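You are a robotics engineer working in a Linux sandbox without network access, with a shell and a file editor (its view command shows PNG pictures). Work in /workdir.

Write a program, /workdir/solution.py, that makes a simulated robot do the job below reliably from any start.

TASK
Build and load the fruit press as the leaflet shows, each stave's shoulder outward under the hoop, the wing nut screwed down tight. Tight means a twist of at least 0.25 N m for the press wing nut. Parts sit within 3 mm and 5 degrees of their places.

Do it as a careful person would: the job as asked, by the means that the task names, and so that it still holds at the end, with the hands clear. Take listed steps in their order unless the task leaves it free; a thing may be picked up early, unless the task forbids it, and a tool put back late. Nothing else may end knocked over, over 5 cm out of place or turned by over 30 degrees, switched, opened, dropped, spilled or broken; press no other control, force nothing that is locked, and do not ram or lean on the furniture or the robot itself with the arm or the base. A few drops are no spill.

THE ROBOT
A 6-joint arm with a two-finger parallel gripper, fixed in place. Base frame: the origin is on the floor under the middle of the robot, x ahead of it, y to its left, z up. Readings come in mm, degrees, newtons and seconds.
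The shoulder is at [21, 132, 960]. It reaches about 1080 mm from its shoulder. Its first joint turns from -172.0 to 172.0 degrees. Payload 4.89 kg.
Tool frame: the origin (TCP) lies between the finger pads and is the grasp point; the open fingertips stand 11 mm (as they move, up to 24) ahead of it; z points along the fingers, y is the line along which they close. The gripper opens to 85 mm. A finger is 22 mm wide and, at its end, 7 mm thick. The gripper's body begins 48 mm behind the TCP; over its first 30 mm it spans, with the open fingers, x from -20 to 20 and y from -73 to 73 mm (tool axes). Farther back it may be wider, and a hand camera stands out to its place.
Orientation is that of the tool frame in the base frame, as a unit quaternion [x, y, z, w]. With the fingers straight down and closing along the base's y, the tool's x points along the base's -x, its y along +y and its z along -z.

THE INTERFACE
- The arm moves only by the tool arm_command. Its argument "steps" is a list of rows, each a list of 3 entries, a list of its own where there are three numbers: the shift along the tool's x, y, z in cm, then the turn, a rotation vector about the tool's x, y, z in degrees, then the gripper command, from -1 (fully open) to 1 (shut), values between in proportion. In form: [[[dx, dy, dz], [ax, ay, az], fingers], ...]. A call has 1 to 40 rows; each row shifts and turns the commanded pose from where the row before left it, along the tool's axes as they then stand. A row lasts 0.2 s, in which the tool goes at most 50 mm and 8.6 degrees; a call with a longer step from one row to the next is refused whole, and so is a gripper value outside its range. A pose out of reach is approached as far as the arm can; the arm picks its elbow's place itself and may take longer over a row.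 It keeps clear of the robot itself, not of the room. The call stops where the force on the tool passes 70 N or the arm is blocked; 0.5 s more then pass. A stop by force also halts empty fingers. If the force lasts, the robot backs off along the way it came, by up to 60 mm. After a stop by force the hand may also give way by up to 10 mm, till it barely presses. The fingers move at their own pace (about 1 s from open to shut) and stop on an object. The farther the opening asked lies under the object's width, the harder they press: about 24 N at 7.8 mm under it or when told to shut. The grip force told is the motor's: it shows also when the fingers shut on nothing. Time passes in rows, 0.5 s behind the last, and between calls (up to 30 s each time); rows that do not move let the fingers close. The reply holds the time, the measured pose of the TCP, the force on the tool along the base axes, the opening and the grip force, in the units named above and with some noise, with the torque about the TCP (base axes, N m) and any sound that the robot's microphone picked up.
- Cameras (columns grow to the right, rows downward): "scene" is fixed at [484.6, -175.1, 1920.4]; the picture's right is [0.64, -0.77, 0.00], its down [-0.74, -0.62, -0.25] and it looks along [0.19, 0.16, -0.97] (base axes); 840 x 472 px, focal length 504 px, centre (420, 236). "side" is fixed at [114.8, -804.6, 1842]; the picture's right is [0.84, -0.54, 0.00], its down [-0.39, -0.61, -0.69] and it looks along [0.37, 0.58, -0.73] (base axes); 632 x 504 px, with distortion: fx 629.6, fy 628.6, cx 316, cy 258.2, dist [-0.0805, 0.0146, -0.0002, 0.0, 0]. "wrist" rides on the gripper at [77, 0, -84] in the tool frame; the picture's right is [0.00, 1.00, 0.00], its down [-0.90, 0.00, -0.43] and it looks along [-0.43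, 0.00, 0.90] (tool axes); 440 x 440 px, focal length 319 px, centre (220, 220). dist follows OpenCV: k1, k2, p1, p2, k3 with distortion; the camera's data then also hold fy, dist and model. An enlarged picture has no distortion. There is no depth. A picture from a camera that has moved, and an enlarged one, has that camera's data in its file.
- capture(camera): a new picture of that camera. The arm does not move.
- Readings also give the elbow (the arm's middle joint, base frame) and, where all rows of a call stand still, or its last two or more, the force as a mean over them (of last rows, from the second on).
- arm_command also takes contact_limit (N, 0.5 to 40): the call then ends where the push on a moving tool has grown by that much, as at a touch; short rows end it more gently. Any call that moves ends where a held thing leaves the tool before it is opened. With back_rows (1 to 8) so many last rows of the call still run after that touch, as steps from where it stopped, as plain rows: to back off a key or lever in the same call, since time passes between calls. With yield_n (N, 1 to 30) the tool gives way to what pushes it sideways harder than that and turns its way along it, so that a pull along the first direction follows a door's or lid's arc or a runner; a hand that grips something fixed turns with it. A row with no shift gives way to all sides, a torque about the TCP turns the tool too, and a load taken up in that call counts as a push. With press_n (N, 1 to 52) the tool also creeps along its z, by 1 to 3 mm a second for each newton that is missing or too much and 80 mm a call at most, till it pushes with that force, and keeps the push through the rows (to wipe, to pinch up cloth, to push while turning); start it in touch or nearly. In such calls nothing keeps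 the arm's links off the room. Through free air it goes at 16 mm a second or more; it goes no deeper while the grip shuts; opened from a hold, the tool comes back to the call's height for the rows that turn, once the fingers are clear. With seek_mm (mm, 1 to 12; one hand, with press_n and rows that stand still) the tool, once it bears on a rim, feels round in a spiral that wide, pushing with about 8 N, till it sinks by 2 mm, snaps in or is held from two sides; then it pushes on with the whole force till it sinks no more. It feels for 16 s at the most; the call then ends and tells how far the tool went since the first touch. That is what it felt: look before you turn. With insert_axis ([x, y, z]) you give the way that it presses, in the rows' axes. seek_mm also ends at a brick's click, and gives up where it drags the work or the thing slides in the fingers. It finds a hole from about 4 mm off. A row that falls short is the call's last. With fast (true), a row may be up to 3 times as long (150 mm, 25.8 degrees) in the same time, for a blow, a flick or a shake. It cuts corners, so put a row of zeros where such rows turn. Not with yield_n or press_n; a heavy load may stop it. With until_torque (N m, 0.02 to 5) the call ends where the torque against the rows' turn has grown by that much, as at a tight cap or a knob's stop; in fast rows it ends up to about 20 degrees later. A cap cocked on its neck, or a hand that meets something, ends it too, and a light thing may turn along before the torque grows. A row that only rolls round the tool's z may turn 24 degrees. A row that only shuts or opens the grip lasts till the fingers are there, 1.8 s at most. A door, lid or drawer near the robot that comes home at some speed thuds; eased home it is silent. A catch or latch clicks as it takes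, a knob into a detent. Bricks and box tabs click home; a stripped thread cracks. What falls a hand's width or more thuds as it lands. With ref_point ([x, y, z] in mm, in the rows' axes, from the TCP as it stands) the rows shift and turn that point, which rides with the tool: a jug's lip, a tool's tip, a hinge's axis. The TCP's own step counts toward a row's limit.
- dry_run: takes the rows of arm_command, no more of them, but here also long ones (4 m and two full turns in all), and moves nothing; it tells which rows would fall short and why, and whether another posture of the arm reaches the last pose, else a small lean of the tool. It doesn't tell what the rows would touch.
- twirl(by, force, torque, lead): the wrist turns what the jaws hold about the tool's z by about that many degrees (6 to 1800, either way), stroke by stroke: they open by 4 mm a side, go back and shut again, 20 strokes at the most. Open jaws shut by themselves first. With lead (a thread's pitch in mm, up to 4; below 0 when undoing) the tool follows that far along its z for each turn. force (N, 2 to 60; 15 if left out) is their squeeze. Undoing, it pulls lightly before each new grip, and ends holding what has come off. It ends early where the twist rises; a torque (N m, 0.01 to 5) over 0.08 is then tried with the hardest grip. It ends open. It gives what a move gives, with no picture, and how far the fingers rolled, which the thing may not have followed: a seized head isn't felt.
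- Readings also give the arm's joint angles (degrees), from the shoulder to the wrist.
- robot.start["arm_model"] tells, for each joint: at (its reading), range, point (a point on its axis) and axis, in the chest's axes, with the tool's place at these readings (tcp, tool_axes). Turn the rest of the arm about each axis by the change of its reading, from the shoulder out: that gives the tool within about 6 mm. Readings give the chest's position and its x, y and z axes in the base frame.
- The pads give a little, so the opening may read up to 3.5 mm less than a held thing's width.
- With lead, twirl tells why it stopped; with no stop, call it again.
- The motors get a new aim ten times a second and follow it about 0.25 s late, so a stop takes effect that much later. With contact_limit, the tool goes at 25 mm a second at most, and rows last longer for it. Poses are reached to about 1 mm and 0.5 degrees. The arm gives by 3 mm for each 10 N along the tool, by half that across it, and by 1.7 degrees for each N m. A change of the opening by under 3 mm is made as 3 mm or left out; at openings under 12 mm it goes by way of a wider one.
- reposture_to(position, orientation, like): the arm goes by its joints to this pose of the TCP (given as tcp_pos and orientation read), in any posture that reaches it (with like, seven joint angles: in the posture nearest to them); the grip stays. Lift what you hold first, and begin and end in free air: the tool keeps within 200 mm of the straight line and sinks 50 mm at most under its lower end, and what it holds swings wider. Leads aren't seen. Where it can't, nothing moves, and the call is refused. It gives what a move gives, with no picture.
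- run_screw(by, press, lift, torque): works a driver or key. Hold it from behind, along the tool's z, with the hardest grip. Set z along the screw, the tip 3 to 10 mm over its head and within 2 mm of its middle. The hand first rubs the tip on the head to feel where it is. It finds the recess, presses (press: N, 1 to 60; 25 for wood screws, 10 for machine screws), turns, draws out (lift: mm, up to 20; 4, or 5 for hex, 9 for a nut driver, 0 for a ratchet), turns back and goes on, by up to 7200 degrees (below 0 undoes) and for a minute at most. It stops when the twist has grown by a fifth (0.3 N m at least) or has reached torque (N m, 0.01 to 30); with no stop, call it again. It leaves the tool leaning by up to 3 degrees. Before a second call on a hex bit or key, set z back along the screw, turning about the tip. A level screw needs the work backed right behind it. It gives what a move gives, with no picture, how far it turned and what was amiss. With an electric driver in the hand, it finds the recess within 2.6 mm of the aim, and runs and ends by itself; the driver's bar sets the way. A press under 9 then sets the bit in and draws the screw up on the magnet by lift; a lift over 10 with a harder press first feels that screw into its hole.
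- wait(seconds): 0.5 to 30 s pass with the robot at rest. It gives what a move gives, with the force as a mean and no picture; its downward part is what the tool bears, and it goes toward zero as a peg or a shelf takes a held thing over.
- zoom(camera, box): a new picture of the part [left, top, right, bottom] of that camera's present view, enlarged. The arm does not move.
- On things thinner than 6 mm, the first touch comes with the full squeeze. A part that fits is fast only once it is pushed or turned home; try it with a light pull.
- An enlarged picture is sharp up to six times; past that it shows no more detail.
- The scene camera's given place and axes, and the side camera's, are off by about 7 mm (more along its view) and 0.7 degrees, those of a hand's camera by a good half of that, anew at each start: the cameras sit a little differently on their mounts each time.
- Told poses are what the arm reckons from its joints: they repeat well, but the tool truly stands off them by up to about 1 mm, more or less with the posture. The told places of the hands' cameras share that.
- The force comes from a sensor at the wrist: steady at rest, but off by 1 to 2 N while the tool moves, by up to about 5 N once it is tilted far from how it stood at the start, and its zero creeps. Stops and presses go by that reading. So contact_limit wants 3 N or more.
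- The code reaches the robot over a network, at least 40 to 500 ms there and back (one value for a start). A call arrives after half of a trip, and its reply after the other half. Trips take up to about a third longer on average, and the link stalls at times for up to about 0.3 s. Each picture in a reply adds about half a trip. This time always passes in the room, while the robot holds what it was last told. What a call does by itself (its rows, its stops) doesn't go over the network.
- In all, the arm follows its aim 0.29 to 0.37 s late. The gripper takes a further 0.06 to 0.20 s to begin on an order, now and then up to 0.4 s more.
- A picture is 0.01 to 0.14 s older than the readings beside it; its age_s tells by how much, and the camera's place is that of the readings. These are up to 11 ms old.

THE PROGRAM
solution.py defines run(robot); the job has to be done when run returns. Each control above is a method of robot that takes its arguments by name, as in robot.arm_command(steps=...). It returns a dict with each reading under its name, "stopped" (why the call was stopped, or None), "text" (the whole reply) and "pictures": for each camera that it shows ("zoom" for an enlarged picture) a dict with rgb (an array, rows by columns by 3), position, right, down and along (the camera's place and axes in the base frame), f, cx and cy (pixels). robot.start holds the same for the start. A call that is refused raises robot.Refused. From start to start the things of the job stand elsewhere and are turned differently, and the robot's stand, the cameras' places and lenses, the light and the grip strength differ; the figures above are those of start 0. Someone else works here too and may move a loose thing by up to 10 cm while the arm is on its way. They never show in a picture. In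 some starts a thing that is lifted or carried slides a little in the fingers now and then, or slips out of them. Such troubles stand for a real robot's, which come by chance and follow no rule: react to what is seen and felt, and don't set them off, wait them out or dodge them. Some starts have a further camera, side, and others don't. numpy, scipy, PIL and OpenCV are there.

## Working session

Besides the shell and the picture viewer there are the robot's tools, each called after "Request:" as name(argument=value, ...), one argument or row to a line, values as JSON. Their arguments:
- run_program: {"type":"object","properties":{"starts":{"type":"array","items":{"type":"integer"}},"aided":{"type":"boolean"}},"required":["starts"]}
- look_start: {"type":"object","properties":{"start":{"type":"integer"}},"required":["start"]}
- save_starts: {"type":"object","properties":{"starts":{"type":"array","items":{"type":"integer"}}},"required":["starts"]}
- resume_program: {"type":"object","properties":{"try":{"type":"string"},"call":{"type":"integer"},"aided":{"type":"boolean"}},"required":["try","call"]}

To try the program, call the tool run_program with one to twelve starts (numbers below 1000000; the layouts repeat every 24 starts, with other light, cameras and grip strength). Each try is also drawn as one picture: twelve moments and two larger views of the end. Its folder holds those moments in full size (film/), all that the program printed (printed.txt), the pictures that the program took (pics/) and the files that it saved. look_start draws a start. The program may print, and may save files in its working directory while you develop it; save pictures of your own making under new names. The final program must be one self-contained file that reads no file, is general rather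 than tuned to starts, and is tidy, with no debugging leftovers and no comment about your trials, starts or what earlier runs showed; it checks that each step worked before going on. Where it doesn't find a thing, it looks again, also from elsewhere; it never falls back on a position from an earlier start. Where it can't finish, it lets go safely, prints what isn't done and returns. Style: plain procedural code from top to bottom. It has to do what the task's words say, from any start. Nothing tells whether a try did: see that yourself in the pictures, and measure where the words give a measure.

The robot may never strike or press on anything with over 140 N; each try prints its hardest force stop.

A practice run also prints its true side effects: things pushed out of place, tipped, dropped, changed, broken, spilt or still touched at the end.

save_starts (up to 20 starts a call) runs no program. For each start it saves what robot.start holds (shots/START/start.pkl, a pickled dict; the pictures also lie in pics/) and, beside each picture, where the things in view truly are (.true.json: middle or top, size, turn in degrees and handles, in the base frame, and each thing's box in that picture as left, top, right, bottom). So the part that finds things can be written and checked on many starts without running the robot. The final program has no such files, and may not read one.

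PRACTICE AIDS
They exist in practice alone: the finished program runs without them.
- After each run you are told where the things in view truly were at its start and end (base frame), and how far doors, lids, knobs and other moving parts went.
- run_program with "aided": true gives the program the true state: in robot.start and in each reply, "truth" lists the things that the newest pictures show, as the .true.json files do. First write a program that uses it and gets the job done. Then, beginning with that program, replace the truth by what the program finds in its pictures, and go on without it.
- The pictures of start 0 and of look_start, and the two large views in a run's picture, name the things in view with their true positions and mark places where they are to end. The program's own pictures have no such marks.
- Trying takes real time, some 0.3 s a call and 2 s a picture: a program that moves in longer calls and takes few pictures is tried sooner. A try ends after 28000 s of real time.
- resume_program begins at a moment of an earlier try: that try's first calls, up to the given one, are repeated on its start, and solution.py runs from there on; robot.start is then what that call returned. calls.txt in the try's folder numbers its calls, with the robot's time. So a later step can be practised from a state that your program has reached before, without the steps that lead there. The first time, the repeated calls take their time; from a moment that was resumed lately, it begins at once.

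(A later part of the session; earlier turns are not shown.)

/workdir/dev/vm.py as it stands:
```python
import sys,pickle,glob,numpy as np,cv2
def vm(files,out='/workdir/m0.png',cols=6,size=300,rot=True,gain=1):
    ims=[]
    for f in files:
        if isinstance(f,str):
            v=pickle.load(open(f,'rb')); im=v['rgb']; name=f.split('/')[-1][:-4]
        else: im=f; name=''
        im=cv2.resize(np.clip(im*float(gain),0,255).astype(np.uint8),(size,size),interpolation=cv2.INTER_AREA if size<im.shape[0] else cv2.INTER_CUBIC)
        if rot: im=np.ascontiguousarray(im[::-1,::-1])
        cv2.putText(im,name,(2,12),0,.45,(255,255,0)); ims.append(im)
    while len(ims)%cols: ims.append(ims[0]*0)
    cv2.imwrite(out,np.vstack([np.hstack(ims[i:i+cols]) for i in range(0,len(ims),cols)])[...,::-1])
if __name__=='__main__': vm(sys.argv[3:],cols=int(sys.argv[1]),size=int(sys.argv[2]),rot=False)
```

```bash
cd /workdir && cat src/h_look.py src/i_steps.py dev/tail.py dev/load.py
```

```text
# ---------------------------------------------------------------- looking round

def find_base(job):
    """Finds the red base from the starting height, and the table's colour round it."""
    height, views = job["tool"][2, 3], []
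    for row in ([(590, 170), (620, 0), (590, -170)], [(480, -420), (450, 0), (480, 420)]):
        for x, y in row:
            move(job, swing_path(job["arm"], job["aim"], tool_pose((x, y, height))))
            views.append(take_view(job))
        low = np.array([400, -600, height - 650])
        volume = evidence(views, [view["colours"]["red"] for view in views], low, low + (700, 1200, 400), 10.0) ** 2
        radii = norm(np.stack(np.mgrid[-12:13, -12:13], axis=-1)) * 10
        disc = np.where(radii < 92, 1.0, -0.5 * (radii < 120)) / np.sum(radii < 92)
        response = cv2.filter2D(np.ascontiguousarray(volume), -1, disc)
        if response.max() > 0.4:
            break
    else:
        return None
    top = low + 10 * np.array(np.unravel_index(response.argmax(), response.shape))
    ring = top + [radius * direction(angle) for radius in range(130, 260, 8) for angle in range(0, 360, 3)] - 45 * UP
    tints = np.vstack([sample(log_colours(view["rgb"]), project(view, ring))[sample(view["clear"], project(view, ring)) > 0.9]
                       for view in views])[:, :2]
    job["cast"] = np.median(tints, axis=0)
    for radius in (0.1, 0.05, 0.03):
        job["cast"] = np.median(tints[norm(tints - job["cast"]) < radius], axis=0)
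    cover([], [prepare_view(job, view) for view in views])
    guesses = [pose(top - 45 * UP, yaw) for yaw in range(0, 360, 30)]
    return best_fit("base", guesses, views, (30, 30, 30, 0.01, 0.01, 20), (20, 14, 9, 6, 4))


def calibrate(job, base):
    """Measures the base and the error of the camera's mount from all sides."""
    job["table"] = base["pose"][2, 3]
    spindle = {"kind": "spindle", "pose": base["pose"] @ pose(FLOOR_OVER_TABLE * UP)}
    job["things"], views = [base, spindle], []
    top = apply(base["pose"], 55 * UP)
    for side, distance, slant in ((100, 300, 25.5), (0, 380, 6), (0, 290, 25.5), (0, 310, 48), (-80, 300, 25.5), (-155, 300, 25.5)):
        look_from(job, top, side, distance, slant)
        views.append(take_view(job, top, 115))
    mount = fit(base, views, (20, 20, 20, 0.01, 0.01, 5), (12, 8, 6, 4, 3), mount=job["mount"])
    job["mount"] = fit(base, views, (20, 20, 20, 0.01, 0.01, 5), (3, 2, 2, 1.5, 1, 1, 0.7, 0.7), top_edges, mount)
    job["table"] = base["pose"][2, 3]
    job["press"] = spindle["pose"] = base["pose"] @ pose(FLOOR_OVER_TABLE * UP)
    cover([], views)
    return judge(base, views) > 0.45


def survey(job, side=0.0):
    """Looks over the whole table from a side, and notes what is on it."""
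    middle, views = np.r_[job["press"][:2, 3], job["table"]], []
    for x, turn, row in ((-70, 20, range(-520, 601, 220)), (170, -20, range(580, -521, -220))):
        for y in row:
            look_from(job, middle + (x, y, 0), side + turn, 440)
            views.append(take_view(job))
    low, high = middle + (-330, -750, 0), middle + (460, 800, 150)
    job["things"] = [thing for thing in job["things"] if not is_loose(thing)]
    if "edges" not in job:
        map_table(job, views, low, high)
    find_things(job, views, low + 2 * UP, high, 8)


def inspect(job, place, sides=(-50, 50)):
    """Looks at a place from near by."""
    target, views = np.r_[place[:2], max(place[2], job["table"] + 45)], []
    for side in sides:
        look_from(job, target, side, 280)
        views.append(take_view(job))
    look_again(job, views, place)
    return views


# ---------------------------------------------------------------- taking and setting down

def holding(job):
    """Whether the fingers are as far apart as the held thing is wide."""
    if job["held"] and abs(job["width"] - job["held"]["width"] + 0.5) > 4.5:
        job["held"] = None
    return job["held"] is not None


def held_pose(job):
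    return job["tool"] @ inverse(job["held"]["grip"])


def measure_held(job):
    """Finds how the held thing sits between the fingers."""
    view = take_view(job)
    thing = {"kind": job["held"]["kind"], "pose": held_pose(job)}
    pads = job["tool"] @ pose((0, 0, fingertip(job["width"]) - 8))
    fit(thing, [view], GRIPPED, (8, 6, 4, 2, 1.5, 1), about=pads)
    cover([], [view])
    if judge(thing, [view]) > 0.4:
        job["held"]["grip"] = inverse(thing["pose"]) @ job["tool"]
    return thing["score"]


def trimmed(job, goal, point):
    """The goal, shifted by as much as a point that rides with the tool lags behind its aim."""
    return shifted(goal, (apply(job["aim"], point) - apply(job["tool"], point)).clip(-2, 2))


def take(job, thing, plan):
    """Grips a thing and lifts it. False where it wasn't there or didn't stay in the hand."""
    tool = thing["pose"] @ plan["grip"]
    job["opening"] = 85
    above = column(job, tool, (25, 50, 80, 110, 140))
    job["opening"] = plan["opening"]
    travel(job, above[2])
    view = take_view(job)
    cover([other for other in job["things"] if other is not thing], [view])
    found = best_fit(thing["kind"], [thing["pose"]], [view], (2, 2, 0.1, 0.1, 0.1, 3), (3, 2, 1))
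    if found["sights"] > 0.25 and found["score"] < 0.4:
        return False
    if found["score"] > 0.6 and found["sights"] > 0.5:
        thing["pose"] = blend(thing["pose"], found["pose"], 0.5)
    tool = thing["pose"] @ plan["grip"]
    move(job, column(job, tool, (50, 30)), step=20)
    if not move(job, [trimmed(job, tool, np.zeros(3))], step=5, contact_limit=6):
        move(job, above, step=20)
        return False
    set_grip(job, 0)
    job["held"] = dict(plan)
    if not holding(job):
        set_grip(job, plan["opening"])
        move(job, above, step=20)
        return False
    forget(job, thing)
    move(job, column(job, tool, (5, 15)) + above[:3], step=25)
    return holding(job)


def let_go(job):
    """Opens the fingers a little and draws the hand up; gives the thing as it was left."""
    thing = {"kind": job["held"]["kind"], "pose": held_pose(job)}
    set_grip(job, job["width"] + RELEASE)
    job["held"] = None
    job["things"].append(thing)
    move(job, column(job, job["aim"], (8, 20, 40, 70, 100)), step=20)
    return thing


def lower(job, goal, entry, force):
    """Lowers the held thing on to a goal till it bears. Gives how high it then is over the goal."""
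    tool = goal @ job["held"]["grip"]
    foot = inverse(job["held"]["grip"])[:3, 3]
    if move(job, [shifted(tool, (entry + 25) * UP)], step=20):
        if move(job, [trimmed(job, shifted(tool, (entry + 6) * UP), foot)], step=5, contact_limit=force):
            tool = trimmed(job, tool, foot)
            move(job, [shifted(tool, (entry + 3) * UP), shifted(tool, -6 * UP)], step=2, contact_limit=force)
    return held_pose(job)[2, 3] - goal[2, 3] if holding(job) else np.inf


def set_down(job, goal):
    """Carries the held thing to a goal and leaves it there. Gives the thing, or None where it was lost."""
    name = job["held"]["kind"]
    entry = ENTRY.get(name, 0.0) if "place" in goal else 0.0
    for shift in [(0, 0, 0), (0, 0, 0), (1.5, 0, 0), (-1.5, 0, 0), (0, 2, 0), (0, -2, 0)]:
        travel(job, shifted(goal["pose"] @ job["held"]["grip"], (entry + 45) * UP))
        if not holding(job):
            return None
        measure_held(job)
        height = lower(job, goal["pose"] @ pose(shift), entry, 6)
        if not holding(job):
            return None
        if height < 4:
            return let_go(job)
    return None


def carry_out(job, thing, plan):
    origin = middle_of(thing)
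    if not take(job, thing, plan):
        return False
    measure_held(job)
    thing = set_down(job, plan["goal"])
    if thing and "place" in plan["goal"]:
        thing["place"] = plan["goal"]["place"]
        view = take_view(job)
    return thing is not None


# ---------------------------------------------------------------- the leaflet's steps

ENTRY = {"pulp bundle": POCKET_DEPTH, "stave": POCKET_DEPTH, "hoop": 25.0}


def leaflet_steps():
    """Each step's words, its kind of part, and the places of the parts in the press's frame."""
    pile = BUNDLE_HEIGHT + BOARD_HEIGHT
    return [
        ("the pulp bundles in the basket", "pulp bundle", [pose(29.5 * direction(yaw), yaw) for yaw in (90, 270)]),
        ("the boards on the bundles", "board", [pose(31 * direction(yaw) + BUNDLE_HEIGHT * UP, yaw) for yaw in (90, 270)]),
        ("the staves in their pockets", "stave", [pose(POCKET_RADIUS * direction(yaw), yaw) for yaw in range(18, 360, 36)]),
        ("the hoop on the shoulders", "hoop", [pose(SHOULDER * UP, 90)]),
        ("the lower blocks", "block", [pose((side * BLOCK_OFFSET, 0, pile), 90) for side in (1, -1)]),
        ("the upper blocks", "block", [pose((0, side * BLOCK_OFFSET, pile + BLOCK_SIDE)) for side in (1, -1)]),
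    ]


def open_goals(job, step):
    """The goals for the places of a step that are still empty."""
    words, name, places = step
    filled = [thing["place"][1] for thing in job["things"] if thing.get("place", [None])[0] == words]
    goals = []
    for index, place in enumerate(places):
        if index in filled:
            continue
        frame, cost, facing = job["press"] @ place, 0.0, np.zeros(3)
        if name == "stave":
            before, after = ((index + side) % len(places) in filled for side in (-1, 1))
            cost, facing = 1.0 - 0.7 * (before or after), 0.5 * (int(before) - int(after)) * frame[:3, 1]
        goals += [{"pose": frame @ pose(yaw=yaw), "cost": cost + 0.5, "facing": facing, "place": (words, index)}
                  for yaw in ((0, 180) if name in ("hoop", "block") else (0,))]
    return sorted(goals, key=lambda goal: goal["cost"])


def make_way(job, thing, goals):
    """A plan that sets a thing, or one that is in its way, down on a free spot."""
    spots = free_spots(job, thing)
    near = sorted((other for other in job["things"] if is_loose(other) and other is not thing
                   and norm(middle_of(other) - middle_of(thing)) < 170),
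                  key=lambda other: norm(middle_of(other) - middle_of(thing)))
    blockers = [other for other in near if plan_move(job, thing, goals, other)]
    for mover in [thing] + blockers + near:
        spots = free_spots(job, mover)
        if spots and (plan := plan_move(job, mover, spots)):
            return mover, plan
    return thing, None


def do_step(job, step):
    """Fills the places of one step. False where it had to give up."""
    name, surveys = step[1], 0
    for _ in range(12 + 4 * len(step[2])):
        goals = open_goals(job, step)
        if not goals:
            return True
        loose = [thing for thing in job["things"] if thing["kind"] == name and is_loose(thing)]
        if not loose:
            surveys += 1
            if surveys > 4:
                return False
            survey(job, (0, 40, -40)[surveys % 3])
            continue
        thing = min(loose, key=lambda one: 1000 * one.get("tries", 0) - norm(middle_of(one) - job["arm"]["axis"]))
        thing["tries"] = thing.get("tries", 0) + 1
        inspect(job, middle_of(thing))
        if not any(thing is other for other in job["things"]):
            continue
        plan = plan_move(job, thing, goals)
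        if not plan and (thing["tries"] > 1 or len(loose) == 1):
            thing, plan = make_way(job, thing, goals)
        if plan:
            carry_out(job, thing, plan)
            if job["held"]:
                return False
    return not open_goals(job, step)


def begin(robot):
    job = {"robot": robot, "arm": measure_arm(robot.start), "opening": 85.0, "mount": np.zeros(6),
           "cast": np.zeros(2), "things": [], "held": None, "chance": np.random.default_rng(0)}
    take_reading(job, robot.start)
    job["aim"] = job["tool"]
    return job


def run(robot):
    job = begin(robot)
    base = find_base(job)
    if not base or not calibrate(job, base):
        print("Not done: the press was not found.")
        return
    survey(job)
    for step in leaflet_steps():
        if not do_step(job, step):
            print("Not done:", step[0])
            return


# ======================= development wrapper =======================
import pickle as _pk, time as _time, copy as _copy
np.set_printoptions(suppress=True, precision=1, linewidth=200)
_P = {'depth': 0}
class _Proxy:
    def __init__(s, robot): s._r = robot; s.start = robot.start; s.Refused = robot.Refused; s.n = 0; s.t = 0; s.truth = robot.start.get('truth'); s.log = open('calls.log', 'w')
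    def __getattr__(s, name):
        def call(**kw):
            r = getattr(s._r, name)(**kw); s.n += 1; s.t = r.get('time_s') or s.t
            if 'truth' in r: s.truth = r['truth']
            known = ('text','truth','pictures','stopped','chest axes','chest position','elbow','joint angles','orientation','time_s','tcp_pos','ft_force','wrist_torque','grip_width','finger_force',"joints allow a turn about the tool's z of",'taken')
            a = {k: (len(v) if k == 'steps' else v) for k, v in kw.items()}
            st = (r.get('stopped') or '').replace('the force on the tool changed by as much as was asked', 'TOUCH').replace("; the commanded pose now lies on the row's line, as far along as the tool got", '')
            ex = {k: v for k, v in r.items() if k not in known} or ''
            s.log.write('#%d %s %s t%s p%s F%s T%s w%s/%s %s %s\n' % (s.n, name[:4], a, r.get('time_s'), r.get('tcp_pos'), r.get('ft_force'), r.get('wrist_torque'), r.get('grip_width'), r.get('finger_force'), st, ex)); s.log.flush()
            if ex or (st and 'TOUCH' not in st): _log('!!', st, ex, r.get('tcp_pos'), 'w', r.get('grip_width'))
            return r
        return call
def _log(*a):
    if 'p' in _P: _P['f'].write('#%d t%d ' % (_P['p'].n, _P['p'].t) + ' '.join(str(x) for x in a) + '\n'); _P['f'].flush()
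def _e(T): return '%s%s' % (T[:3, 3], Rotation.from_matrix(T[:3, :3]).as_euler('ZYX', degrees=True))
def _t(t): return t and '%s %s s%.2f f%.2f v%.1f' % (t['kind'], _e(t['pose']), t.get('score', -1), t.get('fill', -1), t.get('sights', -1))
def _state(job): return _copy.deepcopy({k: v for k, v in job.items() if k != 'robot'})
def _wrap(name, after):
    f = globals().get(name)
    if not f: return
    def g(job, *a, **k):
        before = _copy.deepcopy(job['held']) if isinstance(job, dict) and 'held' in job else None
        n = len(job.get('things', [])); t0 = _time.process_time()
        r = f(job, *a, **k); _P['dt'] = _time.process_time() - t0; after(job, r, before, *a); return r
    globals()[name] = g
def _view(job, v, b, *a):
    p = _P['p']; v['n'] = p.n
    _pk.dump({**{k: v[k] for k in ('told','camera','f','rgb','tool','width','centre','n')}, 'truth': p.truth, 'job': {k: x for k, x in _state(job).items() if k != 'bare' or 'bare' not in _P}}, open('v%04d.pkl' % p.n, 'wb'))
    if 'bare' in job: _P['bare'] = 1
_wrap('take_view', _view)
_wrap('calibrate', lambda job, r, b, base: _log('calibrate', r, _t(base), job['mount']))
_wrap('survey', lambda job, r, b, *a: _log('survey %.0fs' % _P['dt'], 'short', short_of(job, SHAPES), ' '.join('%s%d' % (t['kind'][:2], 100 * t.get('score', 0)) for t in job['things'] if 'place' not in t)))
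_wrap('inspect', lambda job, r, b, place, *a: _log('inspect %.0fs' % _P['dt'], place[:2].round(), [v['n'] for v in r], ' '.join('%s%d' % (t['kind'][:2], 100 * t.get('score', 0)) for t in sorted(job['things'], key=lambda t: norm(middle_of(t) - place)) if is_loose(t) and norm(middle_of(t) - place) < 170), 'short', short_of(job, SHAPES)))
def _plan(p): return 'grip %s w%.0f o%.0f c%.1f -> %s' % (_e(p['grip']), p['width'], p['opening'], p['total'], p['goal'].get('place', (0, _e(p['goal']['pose'])))[1])
_wrap('take', lambda job, r, b, t, p: _log('TAKE', r, _t(t), _plan(p), 'w', job['width']))
def _held(job, r, b, *a):
    if job['held'] and b: d = inverse(job['held']['grip']) @ b['grip']; _log('  held s%.2f' % r, 'foot', inverse(job['held']['grip'])[:3, 3] - inverse(b['grip'])[:3, 3], Rotation.from_matrix(d[:3, :3]).as_rotvec(degrees=True), 'w', job['width'])
    else: _log('  held', r)
_wrap('measure_held', _held)
_wrap('lower', lambda job, r, b, goal, *a: _log('  lower h%.1f' % r, job['held'] and _e(inverse(goal) @ held_pose(job)), 'F', job['force']))
_wrap('make_way', lambda job, r, b, *a: _log('make_way %.0fs' % _P['dt'], _t(r[0]), bool(r[1])))
_wrap('do_step', lambda job, r, b, step: (_log('STEP', step[0], r), _pk.dump(_state(job), open('state_%04d.pkl' % _P['p'].n, 'wb'))))
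for _n in ('check_place', 'screw_down', 'start_nut', 'recover', 'check_press', 'put_aside'):
    _wrap(_n, lambda job, r, b, *a, _n=_n: _log(' ', _n, r if not isinstance(r, dict) else _t(r), *[_t(x) for x in a if isinstance(x, dict) and 'kind' in x and 'pose' in x]))
_run = run
def run(robot):
    _P['f'] = open('log.txt', 'w'); _P['p'] = _Proxy(robot)
    try: (globals().get('_test') or _run)(_P['p'])
    finally: _log('END cpu %.0f' % _time.process_time())
import sys,glob,pickle,os,time
import numpy as np
np.set_printoptions(suppress=True,precision=2,linewidth=170)
sys.path.insert(0,'/workdir/dev')
from vm import vm
def source(names='abcdefghijk'):
    return ''.join(open(f).read() for f in sorted(glob.glob('/workdir/src/*.py')) if os.path.basename(f)[0] in names)
def views(d): return [dict(pickle.load(open(f,'rb')),name=f) for f in sorted(glob.glob(str(d)+'/v*.pkl'))]
import cv2
def truth_things(V,G):
    T={}
    for v in V:
        for t in v['truth'] or []: T[(t['name'],tuple(t['centre']))]=t
    o=[]
    for t in T.values():
        k={'oak stave':'stave','pulp bundle':'pulp bundle','half-moon board':'board','press block':'block'}[t['name']]
        o.append({'kind':k,'pose':G['pose']((t['centre'][0],t['centre'][1],t['foot_top_z'][0]),t['yaw'])})
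    return o
def overlay(v,things,G,k=2,gain=1.2):
    im=cv2.resize(np.clip(v['rgb']*gain,0,255).astype(np.uint8),None,fx=k,fy=k,interpolation=cv2.INTER_CUBIC)
    for t in things:
        if np.abs(G['project'](v,G['middle_of'](t))-220).max()>400: continue
        P,N=G['outline'](t,v)
        for u in G['project'](v,P): cv2.circle(im,tuple(np.round(((u+.5)*k-.5)*16).astype(int).tolist()),14,(0,255,0),-1,cv2.LINE_AA,4)
    return im
PAL={'table':(128,128,128),'dark':(0,0,0),'white':(255,255,255),'red':(255,0,0),'pale':(255,255,120),'oak':(0,200,0),'brown':(0,80,255)}
def labels(v):
    im=sum(v['colours'][k][...,None]*np.array(c) for k,c in PAL.items())
    return (im*(.4+.6*v['clear'][...,None])+(1-v['clear'][...,None])*np.array([60,0,60])).clip(0,255).astype(np.uint8)
def start(s,G):
    cal=pickle.load(open('/workdir/dev/cal.pkl','rb')); V=views('/workdir/data/%d'%s)
    X=np.vstack([G['log_colours'](v['rgb'])[60:280].reshape(-1,3)[::7,:2] for v in V[5:10]]); w=np.median(X,0)
    for r in(.1,.05,.03): w=np.median(X[np.linalg.norm(X-w,axis=1)<r],0)
    job={'mount':cal[s][0],'cast':w,'base':cal[s][1],'table':cal[s][1][2,3]}
    for v in V: G['prepare_view'](job,v)
    return job,V
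def rect(v,G,o,ex,ey,xr,yr,res,grid=10,gain=1.2):
    xs=np.arange(xr[0],xr[1],res); ys=np.arange(yr[1],yr[0],-res); X,Y=np.meshgrid(xs,ys)
    P=np.array(o,float)+X[...,None]*np.array(ex,float)+Y[...,None]*np.array(ey,float)
    u=G['project'](v,P).astype(np.float32)
    im=cv2.remap(v['rgb'],u[...,0],u[...,1],cv2.INTER_CUBIC)
    im=np.clip(im*float(gain),0,255).astype(np.uint8); ov=im.copy()
    for x in np.arange(np.ceil(xr[0]/grid)*grid,xr[1],grid):
        i=int(round((x-xr[0])/res)); cv2.line(ov,(i,0),(i,9999),(0,255,0),1); cv2.putText(im,'%g'%x,(i+1,12),0,.35,(255,255,0))
    for y in np.arange(np.ceil(yr[0]/grid)*grid,yr[1],grid):
        i=int(round((yr[1]-y)/res)); cv2.line(ov,(0,i),(9999,i),(0,255,0),1); cv2.putText(im,'%g'%y,(1,i-2),0,.35,(255,255,0))
    return cv2.addWeighted(im,.8,ov,.2,0)
def show(ims,cols=9,out='/workdir/m0.png'):
    rows=[ims[i:i+cols] for i in range(0,len(ims),cols)]; o=[]
    for r in rows:
        h=max(i.shape[0] for i in r); o.append(np.hstack([np.pad(i,((0,h-i.shape[0]),(0,4),(0,0))) for i in r]))
    w=max(i.shape[1] for i in o)
    cv2.imwrite(out,np.vstack([np.pad(i,((0,4),(0,w-i.shape[1]),(0,0))) for i in o])[...,::-1])
def old_views(d,names,G,tool_from=True):
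    o={}
    for n in names:
        p=pickle.load(open('/workdir/runs/%s/%s.pkl'%(d,n),'rb')); v=G['make_view'](p,None,85)
        v['tool']=v['told']@np.linalg.inv(G['camera_pose'](np.eye(4))); o[n]=v
    return o
```

Request:
run_program(
  starts=[25],
  aided=true,
)

```text
start 25: the program ran to its end; ended at 1238 s after 403 calls; force stops 0; side effects: none; picture: runs/011_start25/film.png
truly, at the start (base frame, mm): oak stave middle [817.0, -10.0, 792.0], turned -136.0 degrees; oak stave middle [923.0, 59.0, 792.0], turned -95.0 degrees; oak stave middle [979.0, 330.0, 792.0], turned 150.0 degrees; oak stave middle [659.0, 287.0, 792.0], turned 94.0 degrees; oak stave middle [968.0, 219.0, 792.0], turned -82.0 degrees; oak stave middle [727.0, 392.0, 792.0], turned 19.0 degrees; oak stave middle [685.0, 3.0, 792.0], turned 37.0 degrees; oak stave middle [671.0, 111.0, 792.0], turned 40.0 degrees; oak stave middle [758.0, 70.0, 792.0], turned 7.0 degrees; oak stave middle [840.0, -212.0, 792.0], turned -49.0 degrees; pulp bundle middle [613.0, -2.0, 771.0], turned 156.0 degrees; half-moon board middle [651.0, 225.0, 747.0], turned 71.0 degrees; pulp bundle middle [628.0, -168.0, 771.0], turned 175.0 degrees; half-moon board middle [645.0, 379.0, 747.0], turned 160.0 degrees; press block middle [921.0, -200.0, 751.0], turned 161.0 degrees; press block middle [671.0, -639.0, 751.0], turned -99.0 degrees
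truly, at the end (base frame, mm): oak stave middle [817.0, -10.0, 792.0], turned -136.0 degrees; oak stave middle [923.0, 59.0, 792.0], turned -95.0 degrees; oak stave middle [979.0, 330.0, 792.0], turned 150.0 degrees; oak stave middle [659.0, 287.0, 792.0], turned 94.0 degrees; oak stave middle [968.0, 219.0, 792.0], turned -82.0 degrees; oak stave middle [727.0, 392.0, 792.0], turned 19.0 degrees; oak stave middle [685.0, 3.0, 792.0], turned 37.0 degrees; oak stave middle [671.0, 111.0, 792.0], turned 40.0 degrees; oak stave middle [758.0, 70.0, 792.0], turned 7.0 degrees; oak stave middle [840.0, -212.0, 792.0], turned -49.0 degrees; pulp bundle middle [614.0, -514.0, 771.0], turned 1.0 degrees; half-moon board middle [651.0, 225.0, 747.0], turned 71.0 degrees; pulp bundle middle [763.0, -128.0, 813.0], turned -90.0 degrees; half-moon board middle [645.0, 379.0, 747.0], turned 160.0 degrees; press block middle [921.0, -200.0, 751.0], turned 161.0 degrees; press block middle [671.0, -639.0, 751.0], turned -99.0 degrees
Not done: the pulp bundles in the basket
```

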